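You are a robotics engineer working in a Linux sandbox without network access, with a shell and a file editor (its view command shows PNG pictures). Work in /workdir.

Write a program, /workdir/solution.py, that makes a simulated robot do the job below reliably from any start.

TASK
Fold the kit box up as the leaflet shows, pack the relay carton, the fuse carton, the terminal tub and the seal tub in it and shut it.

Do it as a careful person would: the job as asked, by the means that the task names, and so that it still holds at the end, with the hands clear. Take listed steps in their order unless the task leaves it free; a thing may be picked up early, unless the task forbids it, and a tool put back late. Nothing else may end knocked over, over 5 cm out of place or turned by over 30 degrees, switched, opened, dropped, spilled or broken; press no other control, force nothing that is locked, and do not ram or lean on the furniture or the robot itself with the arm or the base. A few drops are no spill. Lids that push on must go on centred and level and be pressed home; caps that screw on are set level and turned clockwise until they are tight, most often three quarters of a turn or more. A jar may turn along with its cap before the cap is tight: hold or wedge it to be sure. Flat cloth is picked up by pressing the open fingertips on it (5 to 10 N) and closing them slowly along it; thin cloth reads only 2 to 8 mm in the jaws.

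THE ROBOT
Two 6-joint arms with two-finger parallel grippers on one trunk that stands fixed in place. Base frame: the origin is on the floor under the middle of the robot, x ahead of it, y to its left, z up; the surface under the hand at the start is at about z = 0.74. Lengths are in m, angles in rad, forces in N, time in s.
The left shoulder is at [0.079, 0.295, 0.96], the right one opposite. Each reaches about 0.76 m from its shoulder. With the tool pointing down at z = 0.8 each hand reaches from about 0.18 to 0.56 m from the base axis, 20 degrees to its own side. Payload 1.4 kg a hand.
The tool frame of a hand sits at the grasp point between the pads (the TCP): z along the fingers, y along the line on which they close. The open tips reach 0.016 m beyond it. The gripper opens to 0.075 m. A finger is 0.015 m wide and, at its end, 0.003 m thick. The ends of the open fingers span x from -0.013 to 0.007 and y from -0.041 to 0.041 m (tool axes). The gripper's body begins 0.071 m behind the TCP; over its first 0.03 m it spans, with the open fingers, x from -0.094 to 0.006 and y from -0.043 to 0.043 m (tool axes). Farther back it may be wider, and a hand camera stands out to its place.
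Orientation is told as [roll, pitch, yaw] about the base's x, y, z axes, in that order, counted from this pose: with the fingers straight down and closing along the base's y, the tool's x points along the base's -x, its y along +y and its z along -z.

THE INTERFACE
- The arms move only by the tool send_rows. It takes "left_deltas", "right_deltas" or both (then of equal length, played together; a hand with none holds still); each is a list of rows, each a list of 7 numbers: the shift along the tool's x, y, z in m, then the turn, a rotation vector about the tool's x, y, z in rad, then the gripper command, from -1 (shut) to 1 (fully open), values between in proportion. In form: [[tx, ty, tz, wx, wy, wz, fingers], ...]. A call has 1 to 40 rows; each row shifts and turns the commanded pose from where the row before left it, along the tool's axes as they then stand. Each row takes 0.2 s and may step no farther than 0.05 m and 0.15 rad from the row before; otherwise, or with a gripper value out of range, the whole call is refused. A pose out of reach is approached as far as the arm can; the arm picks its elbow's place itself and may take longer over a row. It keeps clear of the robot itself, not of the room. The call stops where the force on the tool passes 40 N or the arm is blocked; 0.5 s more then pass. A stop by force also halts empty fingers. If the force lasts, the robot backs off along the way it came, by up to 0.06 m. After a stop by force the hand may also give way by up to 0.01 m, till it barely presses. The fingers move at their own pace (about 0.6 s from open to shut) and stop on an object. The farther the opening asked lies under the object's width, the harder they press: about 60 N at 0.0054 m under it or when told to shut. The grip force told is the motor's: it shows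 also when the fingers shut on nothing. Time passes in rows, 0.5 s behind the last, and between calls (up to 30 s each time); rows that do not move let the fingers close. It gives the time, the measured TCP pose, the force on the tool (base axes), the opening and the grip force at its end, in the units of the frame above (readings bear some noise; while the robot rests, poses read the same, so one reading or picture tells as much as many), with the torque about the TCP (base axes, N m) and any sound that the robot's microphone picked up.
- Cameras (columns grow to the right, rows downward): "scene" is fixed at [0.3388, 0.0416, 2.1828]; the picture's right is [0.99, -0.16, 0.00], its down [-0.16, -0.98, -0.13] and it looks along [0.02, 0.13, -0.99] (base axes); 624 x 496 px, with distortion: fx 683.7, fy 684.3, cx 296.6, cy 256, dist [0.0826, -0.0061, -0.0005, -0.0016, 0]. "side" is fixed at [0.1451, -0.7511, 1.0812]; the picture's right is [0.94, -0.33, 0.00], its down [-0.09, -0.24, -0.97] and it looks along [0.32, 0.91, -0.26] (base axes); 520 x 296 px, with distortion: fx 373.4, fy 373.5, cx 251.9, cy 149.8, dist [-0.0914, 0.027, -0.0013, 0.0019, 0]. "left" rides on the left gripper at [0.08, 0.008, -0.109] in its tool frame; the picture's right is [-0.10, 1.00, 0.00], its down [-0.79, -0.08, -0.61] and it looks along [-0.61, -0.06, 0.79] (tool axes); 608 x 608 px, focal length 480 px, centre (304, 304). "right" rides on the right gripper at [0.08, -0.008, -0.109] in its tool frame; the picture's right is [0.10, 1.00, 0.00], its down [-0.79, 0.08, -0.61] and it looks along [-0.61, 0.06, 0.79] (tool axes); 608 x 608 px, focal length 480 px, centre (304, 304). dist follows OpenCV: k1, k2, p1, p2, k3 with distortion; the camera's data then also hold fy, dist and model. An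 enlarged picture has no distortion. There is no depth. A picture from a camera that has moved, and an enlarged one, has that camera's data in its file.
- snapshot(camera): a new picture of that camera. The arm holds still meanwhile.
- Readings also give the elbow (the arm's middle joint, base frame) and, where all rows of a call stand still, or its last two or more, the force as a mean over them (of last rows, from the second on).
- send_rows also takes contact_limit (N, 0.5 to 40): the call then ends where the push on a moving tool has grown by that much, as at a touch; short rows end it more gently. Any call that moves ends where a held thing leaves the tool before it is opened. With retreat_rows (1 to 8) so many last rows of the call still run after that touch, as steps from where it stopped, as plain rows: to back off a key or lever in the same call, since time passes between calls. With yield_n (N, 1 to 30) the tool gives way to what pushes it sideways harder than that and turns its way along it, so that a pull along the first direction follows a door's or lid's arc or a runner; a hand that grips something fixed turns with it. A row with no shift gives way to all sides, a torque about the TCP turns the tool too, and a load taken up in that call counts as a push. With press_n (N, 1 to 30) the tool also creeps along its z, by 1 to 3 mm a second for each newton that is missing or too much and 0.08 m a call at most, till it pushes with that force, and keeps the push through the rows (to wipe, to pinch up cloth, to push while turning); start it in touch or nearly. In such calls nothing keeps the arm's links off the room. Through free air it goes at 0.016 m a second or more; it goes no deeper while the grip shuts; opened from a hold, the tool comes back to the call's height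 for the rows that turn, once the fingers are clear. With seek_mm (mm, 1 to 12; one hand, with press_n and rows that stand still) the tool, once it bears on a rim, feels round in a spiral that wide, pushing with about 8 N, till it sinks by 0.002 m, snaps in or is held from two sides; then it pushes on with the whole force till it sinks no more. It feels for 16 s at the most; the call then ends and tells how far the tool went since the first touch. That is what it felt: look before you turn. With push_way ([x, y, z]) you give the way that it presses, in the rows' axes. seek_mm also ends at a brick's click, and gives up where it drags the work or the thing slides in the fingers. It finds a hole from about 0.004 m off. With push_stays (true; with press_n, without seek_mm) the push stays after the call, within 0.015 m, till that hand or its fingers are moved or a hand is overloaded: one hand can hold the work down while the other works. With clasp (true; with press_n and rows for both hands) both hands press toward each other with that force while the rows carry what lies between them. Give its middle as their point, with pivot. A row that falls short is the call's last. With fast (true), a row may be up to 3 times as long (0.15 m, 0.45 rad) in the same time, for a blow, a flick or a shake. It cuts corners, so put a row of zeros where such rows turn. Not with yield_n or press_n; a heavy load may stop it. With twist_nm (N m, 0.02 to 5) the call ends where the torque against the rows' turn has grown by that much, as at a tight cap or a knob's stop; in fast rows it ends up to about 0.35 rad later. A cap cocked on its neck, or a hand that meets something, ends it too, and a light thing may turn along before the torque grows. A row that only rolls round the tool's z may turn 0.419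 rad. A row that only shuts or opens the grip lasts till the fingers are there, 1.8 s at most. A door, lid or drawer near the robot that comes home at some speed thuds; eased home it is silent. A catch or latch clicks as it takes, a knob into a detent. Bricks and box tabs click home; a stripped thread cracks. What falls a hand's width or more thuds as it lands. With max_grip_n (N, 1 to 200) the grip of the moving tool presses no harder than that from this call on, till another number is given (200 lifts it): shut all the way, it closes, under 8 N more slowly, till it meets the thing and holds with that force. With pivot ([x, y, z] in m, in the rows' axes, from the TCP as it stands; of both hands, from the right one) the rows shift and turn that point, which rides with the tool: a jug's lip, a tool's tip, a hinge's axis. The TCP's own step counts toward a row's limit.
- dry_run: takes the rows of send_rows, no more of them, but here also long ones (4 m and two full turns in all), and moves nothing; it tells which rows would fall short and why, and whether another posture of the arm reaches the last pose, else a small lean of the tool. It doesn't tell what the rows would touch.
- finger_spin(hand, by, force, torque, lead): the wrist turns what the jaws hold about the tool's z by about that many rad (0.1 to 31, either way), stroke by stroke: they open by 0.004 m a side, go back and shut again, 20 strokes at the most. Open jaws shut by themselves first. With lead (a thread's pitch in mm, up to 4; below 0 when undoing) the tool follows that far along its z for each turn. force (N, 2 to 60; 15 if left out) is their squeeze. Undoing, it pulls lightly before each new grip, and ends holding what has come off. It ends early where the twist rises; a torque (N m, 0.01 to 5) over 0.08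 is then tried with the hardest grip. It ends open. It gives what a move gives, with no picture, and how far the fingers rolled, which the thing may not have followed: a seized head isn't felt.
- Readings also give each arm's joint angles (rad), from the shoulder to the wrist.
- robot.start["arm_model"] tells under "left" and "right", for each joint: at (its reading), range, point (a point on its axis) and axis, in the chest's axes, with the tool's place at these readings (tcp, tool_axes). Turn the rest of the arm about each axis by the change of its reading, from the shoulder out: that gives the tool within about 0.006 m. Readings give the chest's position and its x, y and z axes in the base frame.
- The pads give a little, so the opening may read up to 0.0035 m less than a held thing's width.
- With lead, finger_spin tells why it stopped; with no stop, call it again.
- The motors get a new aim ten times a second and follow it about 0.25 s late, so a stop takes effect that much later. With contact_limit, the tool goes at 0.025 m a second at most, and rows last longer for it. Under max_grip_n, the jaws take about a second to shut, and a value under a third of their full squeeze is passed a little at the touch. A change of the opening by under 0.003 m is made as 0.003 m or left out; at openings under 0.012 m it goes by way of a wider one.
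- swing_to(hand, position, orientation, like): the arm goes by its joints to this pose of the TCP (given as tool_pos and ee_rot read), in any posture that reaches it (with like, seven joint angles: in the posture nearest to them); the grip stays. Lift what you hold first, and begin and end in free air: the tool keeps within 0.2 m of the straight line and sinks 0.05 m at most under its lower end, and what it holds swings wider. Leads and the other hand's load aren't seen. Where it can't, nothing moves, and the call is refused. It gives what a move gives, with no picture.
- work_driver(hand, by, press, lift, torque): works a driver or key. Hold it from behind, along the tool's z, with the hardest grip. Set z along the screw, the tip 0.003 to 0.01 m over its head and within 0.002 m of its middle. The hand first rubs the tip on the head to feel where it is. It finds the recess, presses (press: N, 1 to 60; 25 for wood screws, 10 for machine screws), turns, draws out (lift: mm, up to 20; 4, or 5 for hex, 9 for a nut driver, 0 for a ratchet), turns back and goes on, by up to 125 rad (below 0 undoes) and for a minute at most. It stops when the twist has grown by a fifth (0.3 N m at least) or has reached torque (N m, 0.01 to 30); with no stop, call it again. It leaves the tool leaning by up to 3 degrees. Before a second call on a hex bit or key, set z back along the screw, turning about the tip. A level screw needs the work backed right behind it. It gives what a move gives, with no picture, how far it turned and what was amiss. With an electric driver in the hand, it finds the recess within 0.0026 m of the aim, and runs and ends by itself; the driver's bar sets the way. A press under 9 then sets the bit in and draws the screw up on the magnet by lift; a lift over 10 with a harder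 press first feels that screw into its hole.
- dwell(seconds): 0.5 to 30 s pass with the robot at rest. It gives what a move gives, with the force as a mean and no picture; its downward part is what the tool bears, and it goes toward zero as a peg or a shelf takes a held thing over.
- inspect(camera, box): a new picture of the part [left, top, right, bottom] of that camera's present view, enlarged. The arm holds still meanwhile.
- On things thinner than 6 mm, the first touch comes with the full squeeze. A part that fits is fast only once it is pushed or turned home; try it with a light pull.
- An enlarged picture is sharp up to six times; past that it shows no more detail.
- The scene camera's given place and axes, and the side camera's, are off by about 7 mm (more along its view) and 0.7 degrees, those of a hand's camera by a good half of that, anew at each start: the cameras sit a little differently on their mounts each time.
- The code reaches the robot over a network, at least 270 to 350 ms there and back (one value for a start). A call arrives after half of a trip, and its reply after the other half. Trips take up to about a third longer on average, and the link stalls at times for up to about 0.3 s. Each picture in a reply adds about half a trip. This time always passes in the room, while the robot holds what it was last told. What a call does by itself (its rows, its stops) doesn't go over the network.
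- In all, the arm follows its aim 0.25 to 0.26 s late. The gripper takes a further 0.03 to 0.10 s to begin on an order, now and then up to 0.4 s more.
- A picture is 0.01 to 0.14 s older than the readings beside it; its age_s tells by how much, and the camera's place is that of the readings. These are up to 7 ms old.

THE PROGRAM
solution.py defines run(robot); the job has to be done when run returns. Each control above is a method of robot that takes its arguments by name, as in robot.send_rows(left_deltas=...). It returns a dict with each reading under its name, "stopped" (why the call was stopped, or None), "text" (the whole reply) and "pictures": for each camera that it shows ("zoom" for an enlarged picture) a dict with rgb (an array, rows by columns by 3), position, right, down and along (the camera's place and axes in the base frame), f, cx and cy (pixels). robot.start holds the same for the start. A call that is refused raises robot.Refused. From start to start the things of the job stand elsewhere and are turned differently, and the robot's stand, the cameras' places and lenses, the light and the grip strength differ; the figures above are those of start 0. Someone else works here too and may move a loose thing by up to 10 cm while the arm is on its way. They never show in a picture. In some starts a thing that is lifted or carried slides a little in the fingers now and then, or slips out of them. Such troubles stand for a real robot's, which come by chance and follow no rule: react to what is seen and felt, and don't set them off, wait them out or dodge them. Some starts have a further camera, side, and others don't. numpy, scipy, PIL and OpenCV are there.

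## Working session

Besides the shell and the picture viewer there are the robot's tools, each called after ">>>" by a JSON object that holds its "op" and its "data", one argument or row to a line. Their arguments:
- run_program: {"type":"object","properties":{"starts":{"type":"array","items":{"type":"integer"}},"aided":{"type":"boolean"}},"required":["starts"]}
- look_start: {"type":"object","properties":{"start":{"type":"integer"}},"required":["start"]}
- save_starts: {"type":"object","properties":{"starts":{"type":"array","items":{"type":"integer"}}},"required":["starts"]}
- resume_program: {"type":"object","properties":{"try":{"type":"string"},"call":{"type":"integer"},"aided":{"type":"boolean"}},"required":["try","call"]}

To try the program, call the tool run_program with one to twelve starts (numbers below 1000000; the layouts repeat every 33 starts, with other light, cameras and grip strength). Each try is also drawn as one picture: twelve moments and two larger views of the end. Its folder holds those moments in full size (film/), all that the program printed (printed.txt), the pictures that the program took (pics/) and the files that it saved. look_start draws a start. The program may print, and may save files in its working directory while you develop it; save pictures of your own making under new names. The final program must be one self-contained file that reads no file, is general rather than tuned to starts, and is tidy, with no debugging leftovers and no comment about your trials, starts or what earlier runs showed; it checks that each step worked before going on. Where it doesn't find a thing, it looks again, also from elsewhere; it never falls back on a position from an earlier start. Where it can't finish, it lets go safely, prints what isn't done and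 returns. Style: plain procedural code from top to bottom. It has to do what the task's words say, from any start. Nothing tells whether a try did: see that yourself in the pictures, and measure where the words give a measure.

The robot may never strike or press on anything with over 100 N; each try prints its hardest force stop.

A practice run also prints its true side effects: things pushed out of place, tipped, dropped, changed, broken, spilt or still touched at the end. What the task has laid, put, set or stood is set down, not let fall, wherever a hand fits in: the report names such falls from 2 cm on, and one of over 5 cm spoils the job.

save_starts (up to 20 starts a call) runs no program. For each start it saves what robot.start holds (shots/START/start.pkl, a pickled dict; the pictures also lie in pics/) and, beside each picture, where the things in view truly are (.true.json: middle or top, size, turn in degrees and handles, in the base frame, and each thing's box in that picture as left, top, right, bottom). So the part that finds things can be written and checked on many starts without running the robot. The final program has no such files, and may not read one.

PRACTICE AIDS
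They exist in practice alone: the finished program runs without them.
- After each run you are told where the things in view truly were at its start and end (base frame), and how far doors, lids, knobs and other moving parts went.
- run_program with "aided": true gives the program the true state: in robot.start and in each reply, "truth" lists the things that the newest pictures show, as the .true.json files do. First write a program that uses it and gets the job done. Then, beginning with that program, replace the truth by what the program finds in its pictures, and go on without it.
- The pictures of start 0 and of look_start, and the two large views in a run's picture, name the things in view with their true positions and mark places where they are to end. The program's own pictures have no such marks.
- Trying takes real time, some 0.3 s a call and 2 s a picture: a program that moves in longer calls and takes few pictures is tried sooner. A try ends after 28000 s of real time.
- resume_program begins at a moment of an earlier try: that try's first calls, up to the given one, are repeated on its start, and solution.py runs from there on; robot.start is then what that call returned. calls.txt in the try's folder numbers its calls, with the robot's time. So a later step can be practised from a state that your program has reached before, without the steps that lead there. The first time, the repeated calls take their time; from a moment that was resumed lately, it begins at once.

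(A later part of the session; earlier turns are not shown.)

```bash
cd /workdir && cat dev/core.py
```

```text
import types
import cv2
import numpy as np
from scipy.ndimage import map_coordinates
from scipy.spatial import cKDTree
from scipy.spatial.transform import Rotation

S = types.SimpleNamespace()
HANDS = ('left', 'right')
TABLE = 0.74
MM = 0.001
DEG = np.pi / 180


class Unfinished(Exception):
    """A step could not be done."""


# ---------------------------------------------------------------- poses

def rx(a):
    c, s = np.cos(a), np.sin(a)
    return np.array([[1, 0, 0], [0, c, -s], [0, s, c]])


def ry(a):
    c, s = np.cos(a), np.sin(a)
    return np.array([[c, 0, s], [0, 1, 0], [-s, 0, c]])


def rz(a):
    c, s = np.cos(a), np.sin(a)
    return np.array([[c, -s, 0], [s, c, 0], [0, 0, 1]])


def rotmat(v):
    return cv2.Rodrigues(np.array(v, float))[0]


def rotvec(R):
    return Rotation.from_matrix(R).as_rotvec()


def frame(R=np.eye(3), p=(0, 0, 0)):
    M = np.eye(4)
    M[:3, :3], M[:3, 3] = R, p
    return M


def inv(M):
    return frame(M[:3, :3].T, -M[:3, :3].T @ M[:3, 3])


def apply(M, p):
    return np.asarray(p, float) @ M[:3, :3].T + M[:3, 3]


def shifted(M, d):
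    return frame(M[:3, :3], M[:3, 3] + d)


def between(A, B, s):
    turn = rotvec(A[:3, :3].T @ B[:3, :3])
    return frame(A[:3, :3] @ rotmat(s * turn), A[:3, 3] + s * (B[:3, 3] - A[:3, 3]))


def apart(A, B):
    return np.linalg.norm(A[:3, 3] - B[:3, 3]), np.linalg.norm(rotvec(A[:3, :3].T @ B[:3, :3]))


def unit(v):
    return v / np.maximum(np.linalg.norm(v, axis=-1, keepdims=True), 1e-12)


def wrap(a):
    return (a + np.pi) % (2 * np.pi) - np.pi


# ---------------------------------------------------------------- the arms
# Joint angles count from "upper arm upright, forearm level, tool down", alike for both arms.

DOWN = np.diag([-1.0, 1, -1])
SHOULDER = {'left': np.array([0.06, 0.3, 0.96]), 'right': np.array([0.06, -0.3, 0.96])}
Q_LOW = np.array([-2.0, -1.535, -1.535, -3.106, -1.535, -2.059])
Q_HIGH = np.array([2.0, 2.059, 1.483, -0.035, 1.535, 2.059]) + [0, 0, 0, 0, 0, 0]
UPPER, FORE = 0.264, np.hypot(0.245, 0.06)
WRIST_TO_TCP = np.array([-0.044, 0, -0.1663])
FRICTION_LAG = np.array([0.004, 0.013, 0.008, 0.005, 0.008, 0.006])
STIFFNESS = np.array([72.0, 75, 70, 8.7, 9, 9])
PLAY = 0.003
TIP = frame(p=(0.001, 0, 0.016))


def links(hand, q):
    """Tool pose, and a point and the axis of each joint."""
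    R1 = rz(q[0])
    p2 = SHOULDER[hand] + R1 @ [0.02, 0, 0]
    p3 = p2 + R1 @ ry(q[1]) @ [0, 0, UPPER]
    p4 = p3 + R1 @ ry(q[1] + q[2]) @ [0.245, 0, 0.06]
    R4 = R1 @ ry(q[1] + q[2] + q[3])
    wrist = p4 + R4 @ [0, 0, -0.074]
    R6 = R4 @ rx(-q[4]) @ rz(-q[5])
    points = np.array([SHOULDER[hand], p2, p3, p4, wrist, wrist])
    axes = np.array([R1[:, 2], R1[:, 1], R1[:, 1], R1[:, 1], -R4[:, 0], -R6[:, 2]])
    return frame(R6 @ DOWN, wrist + R6 @ WRIST_TO_TCP), points, axes


def fk(hand, q):
    return links(hand, q)[0]


def ik(hand, M):
    R6 = M[:3, :3] @ DOWN
    w = M[:3, 3] - R6 @ WRIST_TO_TCP - SHOULDER[hand]
    q1 = np.arctan2(w[1], w[0])
    L = rz(-q1) @ R6
    pitch, side, roll = np.arctan2(L[0, 2], L[2, 2]), np.arcsin(np.clip(L[1, 2], -1, 1)), -np.arctan2(L[1, 0], L[1, 1])
    x, z = np.hypot(w[0], w[1]) - 0.02 + 0.074 * np.sin(pitch), w[2] + 0.074 * np.cos(pitch)
    d = np.hypot(x, z)
    q2 = np.arctan2(x, z) - np.arccos(np.clip((UPPER ** 2 + d * d - FORE ** 2) / (2 * UPPER * d), -1, 1))
    elbow = np.arccos(np.clip((UPPER ** 2 + FORE ** 2 - d * d) / (2 * UPPER * FORE), -1, 1))
    q3 = np.pi - elbow - np.arctan2(0.245, 0.06)
    return np.array([q1, q2, q3, pitch - q2 - q3, side, roll])


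def push_torques(hand, q, force):
    """The joint torques with which the fingertips push with this force."""
    M, points, axes = links(hand, q)
    return np.cross(axes, apply(M, TIP[:3, 3]) - points) @ force


def weight_torques(hand, q):
    M, points, axes = links(hand, q)
    centres = np.array([(points[1] + points[2]) / 2, (points[2] + points[3]) / 2, points[3], points[4],
                        apply(M, [-0.044, 0, -0.1])])
    loads = 9.8 * np.array([1.5, 1.0, 0.45, 0.35, 0.8])
    moments = [loads[max(j - 1, 0):] @ (centres[max(j - 1, 0):] - points[j]) for j in range(6)]
    return np.array([m[0] * a[1] - m[1] * a[0] for m, a in zip(moments, axes)])


# ---------------------------------------------------------------- the blank (mm; +y points to the lid)

def mirrored(outline):
    return [(-x, y) for x, y in outline[::-1]]


def both_halves(outline):
    return outline + mirrored(outline)


CARD = 0.003
SIDE = [(86.5, -63.2), (129.3, -63.2), (129.3, 63.2), (86.5, 63.2)]
FRONT_EAR = [(89.3, -63.2), (89.3, -118), (117.3, -118), (127.2, -98.4), (127.2, -63.2)]
BACK_EAR = [(89.3, 63.2), (127.2, 63.2), (127.2, 93.8), (117.3, 113.4), (89.3, 113.4)]
WING = [(82.2, 116), (88.5, 117.3), (95.5, 121.8), (103, 129.7), (110, 141), (116.6, 154.2), (116.6, 212.5), (82.2, 226)]
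SLOT = [(29.2, -61.3), (29.2, -56.8), (65.6, -56.8), (65.6, -61.3)]
PANELS = {  # parent, a point of the crease, its axis, outline
    'base': ('base', (0, 0), (0, 0), both_halves([(86.5, -66.5), (86.5, 66.5)])),
    'rside': ('base', (86.5, 0), (0, -1), SIDE),
    'lside': ('base', (-86.5, 0), (0, 1), mirrored(SIDE)),
    'rfe': ('rside', (0, -63.2), (-1, 0), FRONT_EAR),
    'lfe': ('lside', (0, -63.2), (-1, 0), mirrored(FRONT_EAR)),
    'rbe': ('rside', (0, 63.2), (1, 0), BACK_EAR),
    'lbe': ('lside', (0, 63.2), (1, 0), mirrored(BACK_EAR)),
    'front': ('base', (0, -66.5), (-1, 0), both_halves([(87.6, -109.5), (87.6, -71), (86.3, -66.5)])),
    'top': ('front', (0, -109.5), (-1, 0), both_halves([(83.4, -116.4), (83.4, -109.5)])),
    'inner': ('top', (0, -116.4), (-1, 0), both_halves([(29.9, -156.2), (31.8, -159.2), (62.8, -159.2),
                                                        (64.9, -156.2), (80.5, -156.2), (83.4, -116.4)])),
    'back': ('base', (0, 66.5), (1, 0), both_halves([(86.2, 66.5), (86.2, 109.8)])),
    'lid': ('back', (0, 109.8), (1, 0), both_halves([(82.2, 109.8), (82.2, 232.7)])),
    'rwing': ('lid', (82.2, 0), (0, -1), WING),
    'lwing': ('lid', (-82.2, 0), (0, 1), mirrored(WING)),
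    'flap': ('lid', (0, 232.7), (1, 0), both_halves([(77, 232.7), (65.5, 267.3)])),
}
NAMES = list(PANELS)
PARENT = [NAMES.index(p[0]) for p in PANELS.values()]
CREASE_AT = np.array([(*p[1], 0) for p in PANELS.values()]) * MM
CREASE_AXIS = np.array([(*p[2], 0) for p in PANELS.values()], float)
OUTLINES = [np.array(p[3]) * MM for p in PANELS.values()]
SLOTS = [np.array(SLOT) * MM, np.array(mirrored(SLOT)) * MM]
CARRIED_BY = np.zeros((len(NAMES), len(NAMES)))
for _i in range(1, len(NAMES)):
    CARRIED_BY[_i] = CARRIED_BY[PARENT[_i]]
    CARRIED_BY[_i, _i] = 1


def panel_frames(B, angles):
    """For each panel, the map from the flat blank to the room."""
    F = [B]
    for i in range(1, len(NAMES)):
        R = rotmat(CREASE_AXIS[i] * angles[i - 1])
        F.append(F[PARENT[i]] @ frame(R, CREASE_AT[i] - R @ CREASE_AT[i]))
    return np.array(F)


def rim_points(step):
    panel, point, normal = [], [], []
    for i, outline in list(enumerate(OUTLINES)) + [(0, slot) for slot in SLOTS]:
        for a, b in zip(outline, np.roll(outline, -1, 0)):
            n = max(1, int(np.linalg.norm(b - a) / step))
            along = unit(b - a)
            for s in (np.arange(n) + 0.5) / n:
                panel.append(i)
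                point.append([*(a + s * (b - a)), 0])
                normal.append([along[1], -along[0], 0])
    return np.array(panel), np.array(point), np.array(normal)


RIM_PANEL, RIM_POINT, RIM_NORMAL = rim_points(0.002)


def within(outline, xy):
    a, b = outline[None], np.roll(outline, -1, 0)[None]
    x, y = xy[:, :1], xy[:, 1:2]
    crossing = a[..., 0] + (b[..., 0] - a[..., 0]) * (y - a[..., 1]) / (b[..., 1] - a[..., 1] + 1e-15)
    return (((a[..., 1] > y) != (b[..., 1] > y)) & (x < crossing)).sum(1) % 2 == 1


def first_hit(F, eye, X):
    """Share of the way from the eye to each point at which card is met (inf: none)."""
    best = np.full(len(X), np.inf)
    for i, outline in enumerate(OUTLINES):
        o, d = apply(inv(F[i]), eye), (X - eye) @ F[i, :3, :3]
        low, high = outline.min(0), outline.max(0)
        for z in (-CARD / 2, 0, CARD / 2):
            s = (z - o[2]) / (d[:, 2] + 1e-12)
            xy = o[:2] + s[:, None] * d[:, :2]
            k = np.nonzero((s > 0) & (s < best) & (xy > low).all(1) & (xy < high).all(1))[0]
            k = k[within(outline, xy[k])]
            if i == 0:
                k = k[~(within(SLOTS[0], xy[k]) | within(SLOTS[1], xy[k]))]
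            best[k] = s[k]
    return best


# ---------------------------------------------------------------- what is estimated
# One Gaussian holds the box's pose, its fold angles, the scene camera's error and the arms' errors.

BOX, FOLDS, SCENE = slice(0, 6), slice(6, 20), slice(20, 26)
ARM = {'left': slice(26, 59), 'right': slice(59, 92)}
MOUNT, OFFSET, SAG, SLACK, LENS, WANDER = (slice(0, 6), slice(6, 12), slice(12, 15), slice(15, 21), slice(21, 27),
                                           slice(27, 33))
WANDER_SIGMA = 0.002


def start_estimate():
    mean, sigma = np.zeros(33), np.zeros(33)
    sigma[MOUNT] = [0.02, 0.02, 0.01, 0.01, 0.01, 0.005]
    sigma[OFFSET] = [0.02, 0.02, 0.02, 0.07, 0.04, 0.06]
    mean[SAG], sigma[SAG] = [0, 0.004, 0.008], [0.002, 0.003, 0.006]
    mean[SLACK], sigma[SLACK] = [0.003, 0.001, 0.001, 0.001, 0.002, 0.0015], 0.0012
    sigma[LENS] = [0.003] * 3 + [0.006] * 3
    sigma[WANDER] = WANDER_SIGMA
    S.x = np.r_[0.4, 0, TABLE + CARD / 2, np.zeros(23), mean, mean]
    S.P = np.diag(np.r_[1, 1, 1e-4, 1e-3, 1e-3, 1, [0.003] * 14, [0.006] * 3 + [0.01] * 3, sigma, sigma] ** 2)


def box_pose(x=None):
    x = S.x if x is None else x
    return frame(rotmat([x[3], x[4], 0]) @ rz(x[5]), x[:3])


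def fold(name):
    return S.x[5 + NAMES.index(name)] / DEG


def expect(name, degrees, doubt):
    """Forget what is known of a fold, and expect it about here."""
    i = 5 + NAMES.index(name)
    S.P[i, :] = S.P[:, i] = 0
    S.x[i], S.P[i, i] = degrees * DEG, (doubt * DEG) ** 2


def box_may_have_moved(shift, turn):
    for i, doubt in ((0, shift), (1, shift), (5, turn)):
        S.P[i, i] += doubt ** 2


def joint_errors(e, hand, q, slack):
    sag = np.r_[0, e[SAG], 0, 0] * weight_torques(hand, q)
    return e[OFFSET] + e[WANDER] + sag - e[SLACK] * slack


def mount(e):
    return frame(rotmat(e[MOUNT][3:]), e[MOUNT][:3])


def tool(hand, x=None):
    """Where the tool truly is."""
    e, q = (S.x if x is None else x)[ARM[hand]], S.q[hand]
    return mount(e) @ fk(hand, q + joint_errors(e, hand, q, S.slack[hand]))


def tip(hand):
    """The tool's frame, moved to the middle between the fingertips."""
    return tool(hand) @ TIP


def joints_for(hand, M, slack=np.zeros(6)):
    """The joint readings that truly put the fingertips at M."""
    e = S.x[ARM[hand]]
    true = ik(hand, inv(mount(e)) @ M @ inv(TIP))
    return true - joint_errors(e, hand, true - e[OFFSET], slack)


def camera_pose(camera, picture, x):
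    u, _, v = np.linalg.svd(np.stack([picture['right'], picture['down'], picture['along']], 1))
    told = frame(u @ v, picture['position'])
    if camera == 'scene':
        return told @ frame(rotmat(x[SCENE][3:]), x[SCENE][:3])
    lens = x[ARM[camera]][LENS]
    return tool(camera, x) @ CAMERA_ON_TOOL[camera] @ frame(rotmat(lens[3:]), lens[:3])


def camera_on_tool(side):
    along = unit(np.array([-0.6092, -0.0596 * side, 0.7908]))
    right = unit(np.cross([0, 0, 1], along)) * -1
    return frame(np.stack([right, np.cross(along, right), along], 1), [0.0801, 0.0078 * side, -0.1092])


CAMERA_ON_TOOL = {'left': camera_on_tool(1), 'right': camera_on_tool(-1)}


def camera_jacobian(camera, picture, x):
    C, J = camera_pose(camera, picture, x), np.zeros((6, len(x)))
    block = SCENE if camera == 'scene' else ARM[camera]
    for i in range(block.start, block.stop):
        moved = x.copy()
        moved[i] += 1e-5
        D = camera_pose(camera, picture, moved)
        W = D[:3, :3] @ C[:3, :3].T
        J[:, i] = np.r_[D[:3, 3] - C[:3, 3], W[2, 1], W[0, 2], W[1, 0]] / 1e-5
    return J


def project(picture, C, X):
    c = (X - C[:3, 3]) @ C[:3, :3]
    z = np.maximum(c[..., 2], 1e-3)
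    x, y = c[..., 0] / z, c[..., 1] / z
    if 'dist' in picture:
        k1, k2, p1, p2, k3 = picture['dist']
        r = np.minimum(x * x + y * y, 1.5)
        g = 1 + r * (k1 + r * (k2 + r * k3))
        x, y = x * g + 2 * p1 * x * y + p2 * (r + 2 * x * x), y * g + p1 * (r + 2 * y * y) + 2 * p2 * x * y
    return np.stack([picture['cx'] + picture['f'] * x, picture['cy'] + picture.get('fy', picture['f']) * y], -1) - 0.5


def fuse(H, residual):
    """Kalman update with residuals that are scaled to unit noise."""
    gain = S.P @ H.T @ np.linalg.inv(H @ S.P @ H.T + np.eye(len(H)))
    S.x = S.x + gain @ residual
    S.P = S.P - gain @ H @ S.P
    S.P = (S.P + S.P.T) / 2


# ---------------------------------------------------------------- pictures

def hues(camera, picture):
    """Smoothed picture, its log red/green and blue/green with the colour cast taken out, and its brightness."""
    image = cv2.GaussianBlur(picture['rgb'].astype(np.float32), (0, 0), 0.8)
    red, blue = (np.log((image[..., k] + 4) / (image[..., 1] + 4)) for k in (0, 2))
    bench = (red < -0.13) & (red > -0.42) & (abs(blue + 0.17) < 0.2) & (image[..., 1] > 55)
    if bench.mean() > 0.08:
        S.cast[camera] = np.median(red[bench]) + 0.25, np.median(blue[bench]) + 0.18, np.median(image[..., 1][bench])
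    cast = S.cast.get(camera, (0, 0, 100))
    return image, red - cast[0], blue - cast[1], image[..., 1] / cast[2]


def gripper_parts(width):
    """The gripper as convex lumps of points in the tool's frame."""
    def lump(xs, ys, zs):
        return np.array([(x, y, z) for x in xs for y in ys for z in zs], float)
    parts = [lump((-101, 7), (-44, 44), (-66, -92)), lump((-76, -12), (-32, 32), (-92, -200)),
             lump((-15, 100), (-22, 22), (-112, -140))]
    cuts = [(16, -5, 2.2), (-12, -30, 7), (-30, -46, 13), (-44, -62, 19), (-57, -96, 27), (-68, -98, 33)]
    for side in (-1, 1):
        inner = side * width / MM / 2
        for pair in zip(cuts, cuts[1:]):
            parts.append(np.vstack([lump((x, 7), (inner, inner + side * thick), (z,)) for z, x, thick in pair]))
    return [part * MM for part in parts]


def hands_mask(camera, picture, C):
    mask = np.zeros(picture['rgb'].shape[:2], np.uint8)
    for hand in HANDS:
        parts = gripper_parts(S.now[hand + '_gripper_width'])
        for part in parts[:1] + parts[3:] if hand == camera else parts:
            X = apply(tool(hand), part)
            depth = (X - C[:3, 3]) @ C[:3, 2]
            if depth.min() > 0.01:
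                hull = cv2.convexHull(project(picture, C, X).round().astype(np.int32))
                cv2.fillConvexPoly(mask, hull, 1)
                cv2.polylines(mask, [hull], True, 1, int(2 + 0.004 * picture['f'] / depth.mean()))
    return mask > 0


def sample(image, points):
< truncated lines 398-410 >
...array([[0, 1, 0], [1, 1, 1], [0, 1, 0]], np.uint8)))
    smooth = cv2.GaussianBlur(np.clip(red, -0.25, 0.25), (0, 0), 1.3)
    n = -unit(np.stack([cv2.Sobel(smooth, -1, 1, 0)[ys, xs], cv2.Sobel(smooth, -1, 0, 1)[ys, xs]], 1))
    u = np.stack([xs, ys], 1) + 0.5 * n
    keep = ((sample(card.astype(np.float32), u - 3 * n) > 0.5) & (sample(red, u + 3 * n) < -0.08)
            & ~hands_mask(camera, picture, C)[ys, xs] & (u > 4).all(1) & (u < np.array(red.shape[::-1]) - 5).all(1))
    u, n = u[keep][::2], n[keep][::2]
    steps = np.arange(-3, 3.1, 0.5)
    profile = sample(image[..., 0] - image[..., 1] * np.exp(S.cast.get(camera, (0,))[0] - 0.25),
                     u[:, None] + steps[None, :, None] * n[:, None])
    share = ((profile - profile[:, -1:]) / np.maximum(profile[:, :1] - profile[:, -1:], 1)).clip(0, 1)
    return u + (0.5 * share.sum(1) - 3.25)[:, None] * n, n


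def outline_in_view(picture, C, F):
    """The box's silhouette: points in the room, their panels, their pixels and their normals in the picture."""
    eye, R = C[:3, 3], F[RIM_PANEL, :3, :3]
    X = np.einsum('nij,nj->ni', R, RIM_POINT) + F[RIM_PANEL, :3, 3]
    N, Z = np.einsum('nij,nj->ni', R, RIM_NORMAL), R[:, :, 2]
    view = eye - X
    X = X - Z * (CARD / 2 * np.sign((view * Z).sum(1) * (view * N).sum(1)))[:, None]
    along = np.cross(Z, N)
    out = unit(np.cross(along, view))
    out *= np.sign((out * N).sum(1))[:, None]
    u = project(picture, C, X)
    size = np.array(picture['rgb'].shape[1::-1])
    k = np.nonzero((u > -80).all(1) & (u < size + 80).all(1) & (-view @ C[:3, 2] > 0.03))[0]
    k = k[np.isinf(first_hit(F, eye, X[k] + 0.0005 * out[k]))]
    n = unit(project(picture, C, X[k] + MM * along[k]) - u[k])[:, ::-1] * [1, -1]
    n *= np.sign(((project(picture, C, X[k] + MM * out[k]) - u[k]) * n).sum(1))[:, None]
    return X[k], RIM_PANEL[k], u[k], n


def edge_rows(picture, C, F, X, panel, n, J_camera):
    """How far each edge point moves along its normal with each estimated figure."""
    g = np.stack([((project(picture, C, X + 1e-5 * e) - project(picture, C, X)) * n).sum(1) / 1e-5 for e in np.eye(3)], 1)
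    H = -np.c_[g, np.cross(X - C[:3, 3], g)] @ J_camera
    H[:, BOX] = np.c_[g, np.cross(X - F[0, :3, 3], g)]
    for i in range(1, len(NAMES)):
        arm = X - apply(F[i], CREASE_AT[i])
        H[:, 5 + i] = CARRIED_BY[panel, i] * (np.cross(arm, g) @ (F[i, :3, :3] @ CREASE_AXIS[i]))
    return H


def match_view(camera, picture, edges, x, reaches):
    """Pull the estimate onto the edges of one picture. Gives it, its covariance and the share of edges explained."""
    points, normals = edges
    prior = np.linalg.inv(S.P + 1e-14 * np.eye(len(x)))
    J_camera = camera_jacobian(camera, picture, x)
    info, good = prior, np.zeros(len(points))
    for reach in reaches:
        C, F = camera_pose(camera, picture, x), panel_frames(box_pose(x), x[FOLDS])
        X, panel, u, n = outline_in_view(picture, C, F)
        if len(X) < 5 or len(points) < 5:
            return x, S.P, 0.0
        pixel = picture['f'] * MM / ((X - C[:3, 3]) @ C[:3, 2])
        bend = 2 * max(reach, 3) * np.median(pixel)
        far, k = cKDTree(np.c_[u, bend * n]).query(np.c_[points, bend * normals])
        miss = ((points - u[k]) * n[k]).sum(1)
        scale = np.maximum(reach * pixel[k], 1.0)
        near = far < 2.5 * scale + 1.5 * pixel[k] + 0.2 * bend
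        H = edge_rows(picture, C, F, X, panel, n, J_camera)[k]
        noise = (0.4 ** 2 + (0.25 * pixel[k]) ** 2 + (0.15 * scale) ** 2) * (4 + 4 * pixel[k])
        step = np.zeros(len(x))
        for _ in range(3):
            good = near / (1 + ((miss - H @ step) / scale) ** 2) ** 2
            info = prior + (H.T * (good / noise)) @ H
            step = np.linalg.solve(info, (H.T * (good / noise)) @ miss + prior @ (S.x - x))
        x = x + step
    P = np.linalg.inv(info)
    return x, (P + P.T) / 2, good.mean()


def absorb(camera, picture, reach=6.0, tries=1, least=0.45):
    """Update the estimate from a picture; reach is how far (mm) its edges may lie from where they are expected."""
    edges = card_edges(camera, picture, camera_pose(camera, picture, S.x))
    reaches = list(np.geomspace(reach, 1.0, max(3, int(3.5 * np.log(reach))))) + [0.8, 0.8]
    best = None
    for k in range(tries):
        guess = S.x if k == 0 else S.rng.multivariate_normal(S.x, S.P, check_valid='ignore')
        result = match_view(camera, picture, edges, guess, reaches)
        best = result if best is None or result[2] > best[2] else best
        if best[2] > 0.75:
            break
    S.last_fit = best[2], len(edges[0])
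    if best[2] < least:
        return False
    S.x, S.P = best[:2]
    return True


def take(camera):
    reply = S.robot.snapshot(camera=camera)
    note(reply)
    return reply['pictures'][camera]


def take_close(centre, radius):
    """An enlarged picture from the scene camera of the place about a point."""
    whole = S.scene
    C = camera_pose('scene', whole, S.x)
    u = project(whole, C, np.asarray(centre, float))
    half = radius * whole['f'] / np.linalg.norm(centre - C[:3, 3])
    size = np.array(whole['rgb'].shape[1::-1])
    half = np.minimum(half * size / size.min(), size / 2)
    u = np.clip(u, half, size - half)
    reply = S.robot.inspect(camera='scene', box=[int(v) for v in np.r_[u - half, u + half]])
    note(reply)
    return reply['pictures']['zoom']


def look(camera, reach=6.0, tries=1):
    picture = take_close(apply(box_pose(), [0, 0.05, 0]), 0.23) if camera == 'scene' else take(camera)
    return absorb(camera, picture, reach, tries)


def plan_view(camera, picture, z, centre, radius, step):
    """Pixels of a level square at height z; rows run along y and columns along x."""
    ticks = np.arange(-radius, radius, step)
    X = np.stack([*np.meshgrid(centre[0] + ticks, centre[1] + ticks), np.full((len(ticks),) * 2, z)], -1)
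    return project(picture, camera_pose(camera, picture, S.x), X).astype(np.float32), X


def search_blank(picture):
    """Find the flat blank anywhere on the bench. Gives how well it fits, from 0 to 1."""
    step, half = 0.003, 95
    _, red, blue, light = hues('scene', picture)
    vote = card_mask(red, blue, light) * 1.0 - ((red < -0.12) & (light > 0.4))
    u, X = plan_view('scene', picture, TABLE, (0.42, 0), 0.66, step)
    votes = cv2.remap(vote.astype(np.float32), u, None, cv2.INTER_LINEAR)
    best = (-np.inf,)
    for yaw in np.arange(-180, 180, 3) * DEG:
        shape = np.zeros((2 * half + 1,) * 2, np.float32)
        for outline in OUTLINES:
            cv2.fillPoly(shape, [(outline @ rz(yaw)[:2, :2].T / step + half).round().astype(np.int32)], 1)
        shape = 2 * shape - cv2.dilate(shape, np.ones((11, 11)))
        _, score, _, at = cv2.minMaxLoc(cv2.matchTemplate(votes, shape / abs(shape).sum(), cv2.TM_CCORR))
        best = max(best, (score, yaw, *X[at[1] + half, at[0] + half, :2]))
    for i, value, doubt in ((0, best[2], 0.02), (1, best[3], 0.02), (5, best[1], 0.1)):
        S.P[i, :] = S.P[:, i] = 0
        S.x[i], S.P[i, i] = value, doubt ** 2
    return best[0]


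def absorb_fingertips(hand, picture):
    """Tie the hand camera to the open fingertips that it sees."""
    image = cv2.GaussianBlur(picture['rgb'].astype(np.float32).max(2), (0, 0), 0.8)
    rows, residual = [], []
    for side in (-1, 1):
        corner = np.array([0.0063, side * (S.now[hand + '_gripper_width'] / 2 + 0.0011), 0.0154])

        def pixel(lens):
            return project(picture, CAMERA_ON_TOOL[hand] @ frame(rotmat(lens[3:]), lens[:3]), corner)
        lens = S.x[ARM[hand]][LENS]
        left, top = (pixel(np.zeros(6)) - [60, 55]).astype(int)
        window = image[top:top + 130, left:left + 120]
        level = (np.percentile(window, 8) + np.percentile(window, 70)) / 2
        dark = cv2.morphologyEx((window < level).astype(np.uint8), cv2.MORPH_OPEN, np.ones((3, 3)))
        _, labels, stats, _ = cv2.connectedComponentsWithStats(dark)
        ys, xs = np.nonzero(labels == 1 + stats[1:, cv2.CC_STAT_AREA].argmax())
        if not 5 < ys.min() < 110 or not 15 < (ys == ys.min() + 20).sum() < 40:
            return False
        seen = np.array([left + xs[ys < ys.min() + 4].mean(), top + ys.min()])
        H = np.zeros((2, len(S.x)))
        H[:, ARM[hand]][:, LENS] = np.stack([(pixel(lens + 1e-5 * e) - pixel(lens)) / 1e-5 for e in np.eye(6)], 1)
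        rows.append(H / 0.6)
        residual.append((seen - pixel(lens)) / 0.6)
    H, residual = np.vstack(rows), np.concatenate(residual)
    if residual @ np.linalg.solve(H @ S.P @ H.T + np.eye(4), residual) > 25:
        return False
    fuse(H, residual)
    return True


# ---------------------------------------------------------------- moving

def told_pose(reply, hand):
    return frame(Rotation.from_euler('xyz', reply[hand + '_ee_rot']).as_matrix() @ DOWN, reply[hand + '_tool_pos'])


def note(reply):
    """Take over the readings of a reply."""
    if 'left_tool_pos' not in reply:
        return
    S.now = reply
    for hand in HANDS:
        q = ik(hand, told_pose(reply, hand))
        moved = q - S.q[hand]
        S.q[hand] = q
        S.slack[hand] = np.clip(S.slack[hand] + moved / PLAY, -1, 1)
        keep = np.exp(-abs(moved).sum() / 0.5)
        i = np.arange(len(S.x))[ARM[hand]][WANDER]
        S.x[i] *= keep
        S.P[i, :] *= keep
        S.P[:, i] *= keep
        S.P[i, i] += (1 - keep ** 2) * WANDER_SIGMA ** 2


def begin(robot):
    S.robot, S.now, S.scene = robot, robot.start, robot.start['pictures']['scene']
    S.rng, S.cast = np.random.default_rng(0), {}
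    S.aim = {hand: told_pose(robot.start, hand) for hand in HANDS}
    S.q = {hand: ik(hand, S.aim[hand]) for hand in HANDS}
    S.slack = {hand: np.zeros(6) for hand in HANDS}
    S.grip = {hand: 1.0 for hand in HANDS}
    S.goal, S.push = {}, {hand: np.zeros(3) for hand in HANDS}
    start_estimate()


def play(aims, rest=0, **options):
    """Send each hand through its list of commanded tool poses. Gives why it was stopped, if it was."""
    tracks = {}
    count = max(len(poses) for poses in aims.values())
    poses = {hand: [S.aim[hand]] + aims[hand] + aims[hand][-1:] * (count - len(aims[hand])) for hand in aims}
    for k in range(count):
        gaps = [apart(poses[hand][k], poses[hand][k + 1]) for hand in aims]
        n = int(max(max(d / 0.048, a / 0.14) for d, a in gaps)) + 1
        for hand in aims:
            tracks.setdefault(hand, []).extend(between(poses[hand][k], poses[hand][k + 1], (i + 1) / n) for i in range(n))
    tracks = {hand: track + track[-1:] * rest for hand, track in tracks.items()}
    for first in range(0, len(next(iter(tracks.values()))), 40):
        rows = {}
        for hand, track in tracks.items():
            rows[hand + '_deltas'] = []
            for M in track[first:first + 40]:
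                D = inv(S.aim[hand]) @ M
                rows[hand + '_deltas'].append([float(v) for v in (*D[:3, 3], *rotvec(D[:3, :3]), S.grip[hand])])
                S.aim[hand] = M
        reply = S.robot.send_rows(**rows, **options)
        note(reply)
        for hand, track in tracks.items():
            lag = ik(hand, S.aim[hand]) - S.q[hand]
            way = np.array([ik(hand, M) for M in track[first:first + 40]])
            S.slack[hand] = np.where(np.ptp(way, axis=0) > 0.03, np.clip(lag / FRICTION_LAG * 2, -1, 1), S.slack[hand])
            if reply['stopped'] or hand + ' hand out of reach' in reply['text']:
                S.aim[hand] = told_pose(reply, hand)
        if reply['stopped'] or 'out of reach' in reply['text']:
            return reply['stopped'] or 'out of reach'
    return None


def follow(paths, speed=0.15, turn=0.6, rest=1, **options):
    """Lead the fingertips along straight lines through the given poses, making up for the joints' friction.

    A pose may come paired with a force (box axes) with which the fingertips are to push there.
    """
    count = max(len(path) for path in paths.values())
    corners, forces, dense = {}, {}, {hand: [] for hand in paths}
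    for hand, path in paths.items():
        steps = [step if isinstance(step, tuple) else (step, (0, 0, 0)) for step in path + path[-1:] * (count - len(path))]
        corners[hand] = [S.goal.get(hand, tip(hand))] + [M for M, _ in steps]
        forces[hand] = [S.push[hand]] + [rz(S.x[5]) @ force for _, force in steps]
    for k in range(count):
        gaps = [apart(c[k], c[k + 1]) for c in corners.values()]
        swell = max(np.linalg.norm(f[k + 1] - f[k]) for f in forces.values())
        n = int(max(swell / 20, *(max(d / speed, a / turn) for d, a in gaps)) / 0.2) + 1
        for hand, c in corners.items():
            f = forces[hand]
            dense[hand] += [(between(c[k], c[k + 1], s), f[k] + s * (f[k + 1] - f[k])) for s in np.arange(1, n + 1) / n]
    aims = {}
    for hand, path in dense.items():
        before, lead, aims[hand] = joints_for(hand, corners[hand][0]), S.slack[hand].copy(), []
        for M, force in path:
            q = joints_for(hand, M)
            lead = np.clip(lead + (q - before) / 0.002, -1, 1)
            give = push_torques(hand, q, force) / STIFFNESS
            aims[hand].append(fk(hand, q + give + lead * (FRICTION_LAG + S.x[ARM[hand]][SLACK])))
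            before = q
        S.goal[hand], S.push[hand] = path[-1]
    stopped = play(aims, rest, **options)
    if stopped:
        for hand in paths:
            del S.goal[hand]
    return stopped


def settle(goals, tolerance=0.0008, rounds=5):
    """Nudge the joints until the fingertips rest at their goals. Gives the largest distance left."""
    for k in range(rounds + 1):
        misses = {hand: apart(tip(hand), M)[0] for hand, M in goals.items()}
        aims = {}
        for hand, M in goals.items():
            S.goal[hand] = M
            if misses[hand] > tolerance:
                need = joints_for(hand, M, S.slack[hand]) - S.q[hand]
                lag = ik(hand, S.aim[hand]) - S.q[hand]
                way = np.sign(need)
                unstick = np.clip(0.8 * FRICTION_LAG - way * lag, 0, 1.6 * FRICTION_LAG) + (1 - way * S.slack[hand]) * S.x[ARM[hand]][SLACK]
                aims[hand] = [fk(hand, S.q[hand] + lag + need + way * unstick * (abs(need) > 0.0015))]
        if not aims or k == rounds:
            return max(misses.values())
        play(aims, 1)


def set_grip(hand, opening, **options):
    S.grip[hand] = float(np.clip(opening / 0.0375 - 1, -1, 1))
    return play({hand: [S.aim[hand]]}, **options)


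def attitude(camera, lean_to=0.0, lean=0.0):
    """Fingers down with the hand camera towards one bearing, then the hand leant towards another (degrees)."""
    axis = np.array([-np.sin(lean_to * DEG), np.cos(lean_to * DEG), 0])
    return rotmat(axis * lean * DEG) @ rz((camera - 180) * DEG) @ DOWN


def at(x, y, z, R):
    """A fingertip pose over the box: mm in the box's axes, z above the bench."""
    return frame(rz(S.x[5]), [S.x[0], S.x[1], TABLE]) @ frame(R, np.array([x, y, z]) * MM)
```

```bash
cd /workdir && cat dev/steps.py dev/dbg.py dev/exp.py dev/clash.py dev/fake.py tools/reh.py tools/last.sh solution.py
```

```text
import core
from core import *

SIGN = {'left': -1, 'right': 1}
OTHER = {'left': 'right', 'right': 'left'}
UP = np.array([0, 0, 1.0])


def way(bearing):
    return np.array([np.cos(bearing * DEG), np.sin(bearing * DEG), 0])


def pose(hand, x, y, z, camera, lean_to=0.0, lean=0.0, pad=None):
    """A fingertip pose as told for the right hand; the left hand's is its mirror image.

    With pad (a bearing), the point is not the middle between the tips but the tip of the finger on that side.
    """
    if hand == 'left':
        x, camera, lean_to, pad = -x, 180 - camera, 180 - lean_to, None if pad is None else 180 - pad
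    R = attitude(camera, lean_to, lean)
    aside = 0 if pad is None else np.sign(R[:, 1] @ way(pad)) * (S.grip[hand] + 1) * 0.0375 / 2
    return at(x, y, z, R) @ frame(p=(0, -aside, 0))


def force(hand, x, y, z):
    return np.array([SIGN[hand] * x, y, z])


def opening(hand, mm):
    S.grip[hand] = mm / 37.5 - 1


def wait(seconds):
    note(S.robot.dwell(seconds=seconds))


def hold_floor(hand, x, y, press=16, camera=-90, lean_to=0, lean=28):
    opening(hand, 0)
    P = lambda z: pose(hand, x, y, z, camera, lean_to, lean)
    follow({hand: [P(85), P(18)]})
    look(hand)
    follow({hand: [P(3), (P(3), force(hand, 0, 0, -press))]}, 0.04)


def lift_hand(hand, z=85):
    M = S.goal.get(hand, tip(hand))
    follow({hand: [M, shifted(M, UP * (TABLE + z * MM - M[2, 3]))]})


def stand_by(hand):
    lift_hand(hand)
    follow({hand: [pose(hand, 170, 0, 85, -90, 0, 15)]})


def edge_point(radius, angle, bite, lean):
    """Distance out and height of a fingertip whose pad bears on the edge of a flap (mm)."""
    c, s = np.cos(angle * DEG), np.sin(angle * DEG)
    slope = min(lean, 90 - angle) * DEG
    return radius * c + 1.5 * s - bite * np.sin(slope), 1.5 + radius * s - 1.5 * c - bite * np.cos(slope)


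def prise_side(hand):
    opening(hand, 50)
    P = lambda x, z, lean=10: pose(hand, x, 0, z, -90, 0, lean, pad=0)
    follow({hand: [P(140, 60), P(138, 9)]})
    look(hand)
    path = [(P(137, 0), force(hand, 0, 0, -2)), (P(129, 0), force(hand, -3, 0, -2)), (P(129, 0), force(hand, -12, 0, -1))]
    for angle in range(0, 36, 5):
        path.append((P(86.5 + 43 * np.cos(angle * DEG), 43 * np.sin(angle * DEG)), force(hand, -12, 0, 2)))
    follow({hand: path}, 0.025)
    follow({hand: [P(124, 24), P(138, 18), P(138, 3, 25)]}, 0.05)


def push_side(hand, first=10, last=128):
    path = []
    for angle in np.linspace(first, last, 12):
        lean = np.interp(angle, (20, 90), (25, 15))
        out, z = edge_point(43, angle, 10, lean)
        rise = min(lean, 90 - angle)
        push = np.interp(angle, (first, first + 15, 70), (0, 5, 3)) / np.sin((angle + rise) * DEG)
        path.append((pose(hand, 86.5 + out, 0, max(z, 2), -90, 0, lean, pad=0),
                     force(hand, -push * np.cos(rise * DEG), 0, push * np.sin(rise * DEG))))
    follow({hand: path}, 0.035)
    wait(10)
    follow({hand: [pose(hand, x, 0, z, -90, 0, 15, pad=0) for x, z in ((85, 36), (108, 36), (112, 70))]}, 0.06)


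def turn_ear(hand, end, last=130):
    """Swing the front (end -1) or back (end 1) ear inward."""
    def P(angle, z=20):
        c, s = np.cos(angle * DEG), np.sin(angle * DEG)
        camera = min(90 - angle, 45) if end < 0 else angle - 90
        return pose(hand, 89 - 40 * s + 5 * c, end * (63.2 + 40 * c + 5 * s), z, camera, -20, 12)
    opening(hand, 0)
    follow({hand: [P(-25, 80), P(-25)]})
    look(hand)
    path = []
    for angle in np.linspace(0, last, 10):
        path.append((P(angle), force(hand, -np.cos(angle * DEG), -end * np.sin(angle * DEG), 0)))
    follow({hand: path}, 0.04)
    wait(10)
    follow({hand: [P(last - 30), P(last - 55), P(last - 60, 80)]}, 0.06)


def walls_and_ears():
    hold_floor('left', 45, 0)
    prise_side('right')
    push_side('right')
    stand_by('left')
    hold_floor('right', 45, 0)
    prise_side('left')
    push_side('left')
    turn_ear('left', 1)
    turn_ear('left', -1)
    stand_by('left')
    stand_by('right')
    hold_floor('left', 45, 0)
    turn_ear('right', 1)
    turn_ear('right', -1)
"""development wrapper: logging, overlays, checkpoints"""
import pickle,os,time,json,sys
import core
from core import *
np.set_printoptions(precision=1,suppress=True,linewidth=190)
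TRUE={'rside':'right side','lside':'left side','rfe':'right front ear','lfe':'left front ear','rbe':'right back ear','lbe':'left back ear','front':'front wall','top':'wall top','inner':'inner wall','back':'back wall','lid':'lid','rwing':'right lid wing','lwing':'left lid wing','flap':'lid flap'}
D=types.SimpleNamespace(strict=True,n=0,truth={},seen={},f=None,t0=time.time())
def log(*a):
    if D.f is None: D.f=open('log.txt','a')
    print('[%d]'%D.n,*a,file=D.f); D.f.flush()
class Wrap:
    def __init__(s,r): s.r=r; s.start=r.start; s.Refused=r.Refused; s.see(r.start)
    def see(s,r):
        D.seen={t['name']:t for t in r.get('truth',[])} or D.seen; D.truth.update(D.seen)
    def __getattr__(s,k):
        def f(**kw):
            D.n+=1
            r=getattr(s.r,k)(**kw); s.see(r)
            if r.get('stopped'): log('STOPPED',r['stopped'])
            ex=[l for l in r['text'].split('\n') if not l.startswith(('clock','left_','right_','chest','left joints','right joints'))]
            if ex and k not in('inspect','snapshot','dry_run'): log('TEXT',str(ex)[:220])
            if k=='send_rows' and 'out of reach' in r['text'] and D.strict: raise SystemExit('short')
            return r
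        return f
def tang(): return {n:D.seen['kit box '+m]['now'] for n,m in TRUE.items() if 'kit box '+m in D.seen}
def tbox():
    b=D.truth.get('kit box'); return (b['centre'],b['yaw'],b['tilt']) if b else None
def inbox(h): return inv(at(0,0,0,np.eye(3)))@tip(h)
def show(tag='',hands=HANDS):
    log(tag,*['%s %s F%s'%(h[0],inbox(h)[:3,3]*1000,np.array(S.now[h+'_wrist_force'])) for h in hands],' '.join('%s=%.0f'%kv for kv in tang().items() if abs(kv[1])>=1),tbox())
def overlay(camera,p,x=None,k=1,edges=True):
    x=S.x if x is None else x
    im=p['rgb'][:,:,::-1].copy(); C=camera_pose(camera,p,x); F=panel_frames(box_pose(x),x[FOLDS])
    if k!=1: im=cv2.resize(im,None,fx=k,fy=k,interpolation=cv2.INTER_CUBIC)
    for i,o in enumerate(OUTLINES):
        P=apply(F[i],np.c_[o,np.zeros(len(o))])
        if ((P-C[:3,3])@C[:3,2]).min()>0.01: cv2.polylines(im,[np.round(((project(p,C,P)+0.5)*k-0.5)*16).astype(np.int32)],True,(0,255,255),1,cv2.LINE_AA,4)
    if edges:
        for u in card_edges(camera,p,C)[0]: im[int((u[1]+.5)*k),int((u[0]+.5)*k)]=(255,0,255)
    for h in HANDS:
        for s in(-1,1):
            u=project(p,C,apply(tip(h),[0.0055,s*(S.now[h+'_gripper_width']/2+.001),0])); cv2.circle(im,tuple(int(v) for v in np.clip((u+.5)*k,-999,9999)),2,(0,0,255),-1)
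    return im
def state(): return {k:v for k,v in vars(S).items() if k!='robot'}
_absorb=core.absorb
def absorb_(camera,p,*a,**kw):
    os.makedirs('ov',exist_ok=True)
    st=state(); st['now']={k:v for k,v in S.now.items() if k!='pictures'}; st.pop('scene')
    pickle.dump((camera,p,a,kw,st,dict(D.seen)),open('ov/%03d.pkl'%D.n,'wb'))
    t0={h:inbox(h)[:3,3] for h in HANDS}; t=time.process_time()
    ok=_absorb(camera,p,*a,**kw); ta=tang()
    log('look',camera,ok,'fit %.2f n %d'%S.last_fit,'%.1fs'%(time.process_time()-t),'jump',*[(inbox(h)[:3,3]-t0[h])*1000 for h in HANDS if h==camera],'box',S.x[:2]*1000,'%.1f'%(S.x[5]/DEG),tboxs()," ".join('%s=%.0f~%.0f/%s'%(n,fold(n),S.P[5+NAMES.index(n),5+NAMES.index(n)]**.5/DEG,'%.0f'%ta[n] if n in ta else '?') for n in NAMES[1:] if abs(fold(n))>1.5 or abs(ta.get(n,0))>1.5))
    cv2.imwrite('ov/%03d.jpg'%D.n,overlay(camera,p)); return ok
core.absorb=absorb=absorb_
_note=core.note
def note_(r):
    _note(r)
    if 'left_tool_pos' in r:
        with open('lag.pkl','ab') as f: pickle.dump((D.n,dict(S.aim),dict(S.q),{k:v for k,v in r.items() if k.startswith(('left_','right_','clock'))}),f)
core.note=note=note_
def save(name):
    pickle.dump((D.n,state(),D.truth),open('ck_%s.pkl'%name,'wb')); log('CHECKPOINT',name,'call',D.n,'clock',S.now['clock'],'real %.0f'%(time.time()-D.t0))
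def load(robot,path):
    D.n,st,D.truth=pickle.load(open(path,'rb')); S.push={h:np.zeros(3) for h in HANDS}; vars(S).update(st); S.robot=Wrap(robot)
def use_truth(doubt=1.0):
    for n,a in tang().items(): expect(n,a,doubt)
def lean_of(h):
    z=-inbox(h)[:3,2]; return np.array([np.arctan2(z[0],z[2]),np.arctan2(z[1],z[2])])/DEG
def status(hands=HANDS):
    B=inv(at(0,0,0,np.eye(3)))
    return ' '.join('%s%s e%s F%s w%.0f'%(h[0].upper(),inbox(h)[:3,3]*1000,(inbox(h)[:3,3]-(B@S.goal[h])[:3,3])*1000 if h in S.goal else '',(rz(S.x[5]).T@np.array(S.now[h+'_wrist_force'])).round().astype(int),S.now[h+'_gripper_width']*1000) for h in hands)+' | '+' '.join('%s=%.0f'%kv for kv in tang().items() if abs(kv[1])>=1)+' '+tboxs()
def tboxs():
    b=tbox(); return '(%.0f %.0f %.0f y%.0f t%.0f)'%(*(np.array(b[0])*1000),b[1],b[2]) if b else ''
_follow=core.follow
def follow_(paths,*a,**kw):
    r=_follow(paths,*a,**kw); log(sys._getframe(1).f_code.co_name,status(paths)); return r
core.follow=follow=follow_
def peek(tag=''):
    p=take_close(apply(box_pose(),[0,0.03,0.03]),0.2); cv2.imwrite('peek%03d.jpg'%D.n,p['rgb'][:,:,::-1]); log('peek',tag,status([]))
from dbg import *
from steps import *
SG={'left':-1,'right':1}
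def park(h): return frame(DOWN,[0.30,-SG[h]*0.40,0.93])
def margin(h,M):
    q=joints_for(h,M); bad=apart(fk(h,ik(h,M@inv(TIP))),M@inv(TIP))[0]
    return min((q-Q_LOW).min(),(Q_HIGH-q).min())-100*bad
def calibrate(robot):
    begin(Wrap(robot))
    follow({h:[park(h)] for h in HANDS},0.22)
    p=take('scene'); log('search',search_blank(p)); absorb('scene',p,8); look('scene',3)
    for h in HANDS:
        s=SG[h]
        for k,(x,y,z,cam,to,lean) in enumerate([(60,30,130,-60,-30,15),(60,10,110,-10,-90,10),(60,40,90,-100,0,25),(100,20,50,-80,0,35),(40,60,60,-50,-60,15)]):
            if s<0: x,cam,to=-x,-180-cam,180-to
            M=at(x,y,z,attitude(cam,to,lean))
            log('margin %.2f'%margin(h,M))
            follow({h:[M]},0.2)
            p=take(h)
            if k<2: log('tips',absorb_fingertips(h,p),S.x[ARM[h]][LENS]*1000)
            absorb(h,p,30 if k==0 else 12,6)
        follow({h:[shifted(M,[0,0,0.06]),park(h)]},0.22)
    save('cal')
"""offline clearance model (dev only)"""
from core import *
from scipy.spatial import ConvexHull
from functools import lru_cache
def fill(part,step=0.006):
    h=ConvexHull(part,qhull_options='QJ'); out=[]
    for t in part[h.simplices]:
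        n=int(max(np.linalg.norm(t-np.roll(t,1,0),axis=1))/step)+1
        a,b=np.meshgrid(np.arange(n+1),np.arange(n+1)); k=a+b<=n
        out.append(t[0]+np.outer(a[k]/n,t[1]-t[0])+np.outer(b[k]/n,t[2]-t[0]))
    P=np.vstack(out); return P[np.unique((P/step*1.5).round(),axis=0,return_index=True)[1]]
def lump(xs,ys,zs): return np.array([(x,y,z) for x in xs for y in ys for z in zs],float)*MM
@lru_cache(None)
def cloud(w):
    parts=gripper_parts(w*MM)[3:]
    P=[fill(p,0.003) for p in parts]; names=['finger']*len(P)
    for n,p in (('body',lump((-100,6),(-43,43),(-68,-92))),('motor',lump((-73,-15),(-29,29),(-92,-200))),('stalk',lump((-15,70),(-8,8),(-120,-135))),('cam',lump((68,102),(-18,18),(-103,-138)))):
        P.append(fill(p)); names.append(n)
    return np.vstack(P),np.concatenate([[n]*len(p) for n,p in zip(names,P)])
def arm(h,q,w):
    M,pts,ax=links(h,q); P,N=cloud(round(w)); P=apply(M,P)
    s=np.linspace(0,1,25)[:,None]
    rods=np.vstack([pts[2]+s*(pts[3]-pts[2]),pts[3]+s[::3]*(pts[4]-pts[3])])
    return np.vstack([P,rods]),np.r_[N,['fore']*25,['wrist']*9],np.r_[np.zeros(len(P)),[0.035]*25,[0.035]*9]
def gap(qL,wL,qR,wR):
    A,NA,rA=arm('left',qL,wL); B,NB,rB=arm('right',qR,wR); best=(9,)
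    for k in (rB==0,rB>0):
        d,i=cKDTree(B[k]).query(A); d=d-rA-rB[k][i]; j=d.argmin(); best=min(best,(d[j],NA[j],NB[k][i[j]]))
    return best
"""offline rehearsal: replaces follow/look by geometric checks"""
import sys,core,clash
from core import *
np.set_printoptions(precision=0,suppress=True,linewidth=190)
F=types.SimpleNamespace(rows=[],verbose=True,gaps=True)
def setup(x=0.41,y=0.0,yaw=-90):
    start_estimate(); S.x[26:]=0; S.x[0],S.x[1],S.x[5]=x,y,yaw*DEG
    S.goal={'left':frame(DOWN,[.3,.4,.9]),'right':frame(DOWN,[.3,-.4,.9])}; S.push={h:np.zeros(3) for h in HANDS}
    S.grip={h:1.0 for h in HANDS}; S.slack={h:np.zeros(6) for h in HANDS}; F.rows=[]
    S.robot=types.SimpleNamespace(dwell=lambda **k:{}); S.now={h+'_gripper_width':0.003 for h in HANDS}
def follow(paths,speed=0,turn=0,rest=1,**o):
    n=max(map(len,paths.values())); jm=(9,);gp=(9,);mx=(9,);mz=(9,)
    for k in range(n):
        new={h:p[min(k,len(p)-1)] for h,p in paths.items()}; new={h:v if isinstance(v,tuple) else (v,(0,0,0)) for h,v in new.items()}
        far=max(apart(S.goal[h],v[0])[0] for h,v in new.items())
        for s in ((0.33,.66,1) if far>0.04 else (1,)):
            M={h:between(S.goal[h],new[h][0],s) if h in new else S.goal[h] for h in HANDS}; q={h:ik(h,M[h]@inv(TIP)) for h in HANDS}
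            for h in new:
                bad=apart(fk(h,q[h]),M[h]@inv(TIP))[0]; qq=q[h]+push_torques(h,q[h],rz(S.x[5])@new[h][1])/STIFFNESS
                m=np.minimum(qq-Q_LOW,Q_HIGH-qq); m[2]=min(m[2],qq[2]+1.33-0.25); jm=min(jm,(m.min()-bad*10,h[0]+str(m.argmin()+1),k))
                if F.gaps:
                    A,N,r=clash.arm(h,q[h],(S.grip[h]+1)*37.5); i=(A[:,0]-r+9*(A[:,2]>1.0)).argmin(); mx=min(mx,(A[i,0]-r[i],N[i]))
                    i=(A[:,2]+9*(N=='finger')).argmin(); mz=min(mz,(A[i,2]-TABLE,N[i]))
            if F.gaps: gp=min(gp,(*clash.gap(q['left'],(S.grip['left']+1)*37.5,q['right'],(S.grip['right']+1)*37.5),k))
        for h in new: S.goal[h]=new[h][0]
    name=sys._getframe(1).f_code.co_name; F.rows.append((name,jm,gp,mx,mz))
    if F.verbose: print('%-14s %s joint %.2f %s@%d'%(name,'+'.join(h[0] for h in paths),*jm),*(['gap %.0f %s/%s@%d'%(gp[0]*1000,*gp[1:]),'minx %.0f %s'%(mx[0]*1000,mx[1]),'minz %.0f %s'%(mz[0]*1000,mz[1])] if F.gaps else []))
def summary():
    out={}
    for name,jm,gp,mx,mz in F.rows:
        o=out.setdefault(name,[(9,),(9,),(9,),(9,)])
        for i,v in enumerate((jm,gp,mx,mz)): o[i]=min(o[i],v)
    for name,(jm,gp,mx,mz) in out.items(): print('%-14s joint %.2f %s@%d'%(name,*jm),*(['gap %.0f %s/%s@%d'%(gp[0]*1000,*gp[1:]),'minx %.0f %s'%(mx[0]*1000,mx[1]),'minz %.0f %s'%(mz[0]*1000,mz[1])] if F.gaps else []))
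core.follow=follow; core.look=lambda *a,**k:True; core.settle=lambda *a,**k:0; core.tip=lambda h:S.goal[h]; core.note=lambda r:None
def set_grip(h,o,**k): S.grip[h]=float(np.clip(o/0.0375-1,-1,1))
core.set_grip=set_grip
import steps
from steps import *
import sys; sys.path.insert(0,'/workdir/dev')
from fake import *
setup(*map(float,sys.argv[2:5])); F.verbose=len(sys.argv)>5
exec(sys.argv[1])
if not F.verbose: summary()
#!/bin/bash
d=$(ls -d /workdir/runs/* | tail -1); echo $d; cut -c1-${1:-170} $d/log.txt | sed 's/  */ /g; s/\[ /[/g; s/ \]/]/g'
import sys; sys.path.insert(0,'/workdir/dev')
from exp import *
import re
def row(A,B,g):
    Dm=inv(A)@B; return [float(v) for v in (*Dm[:3,3],*rotvec(Dm[:3,:3]),g)]
def run(robot):
    load(robot,'/workdir/runs/011_start24/ck_cal.pkl')
    rng=np.random.default_rng(1); out=[]
    def ok(h,M):
        q=ik(h,M); return min((q-Q_LOW).min(),(Q_HIGH-q).min())>0.06 and apart(fk(h,q),M)[0]<1e-4
    def rand(h,x,y,z):
        s=-SIGN[h]
        R=attitude(180-s*30+rng.uniform(-105,105),s*90+rng.uniform(-110,110),rng.uniform(0,45)); return frame(R,[x,y,z])
    while len(out)<260:
        body=len(out)>=170
        if body:
            L=S.aim['left']; A=rand('right',0.36,rng.uniform(-.25,0.05),rng.uniform(.74,.92)); d=np.array([-0.005,0,0])
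        else:
            x=rng.uniform(.38,.48); L=rand('left',x,0.06,rng.uniform(.74,.82)); A=rand('right',x+rng.uniform(-.09,.09),-0.21,rng.uniform(.74,.86)); d=np.array([0,0.0065,0])
        Ps=[shifted(A,d*i) for i in range(39)]
        if not(ok('left',L) and all(ok('right',P) for P in Ps[::6])): continue
        g=rng.choice([-1.,1.],2)
        r=robot.dry_run(left_deltas=[row(S.aim['left'],L,g[0])]+[[0]*6+[g[0]]]*39,right_deltas=[[0]*6+[g[1]],row(S.aim['right'],A,g[1])]+[row(Ps[i],Ps[i+1],g[1]) for i in range(38)])
        out.append((L,Ps,g,r['text']))
    pickle.dump(out,open('probes.pkl','wb'))
```

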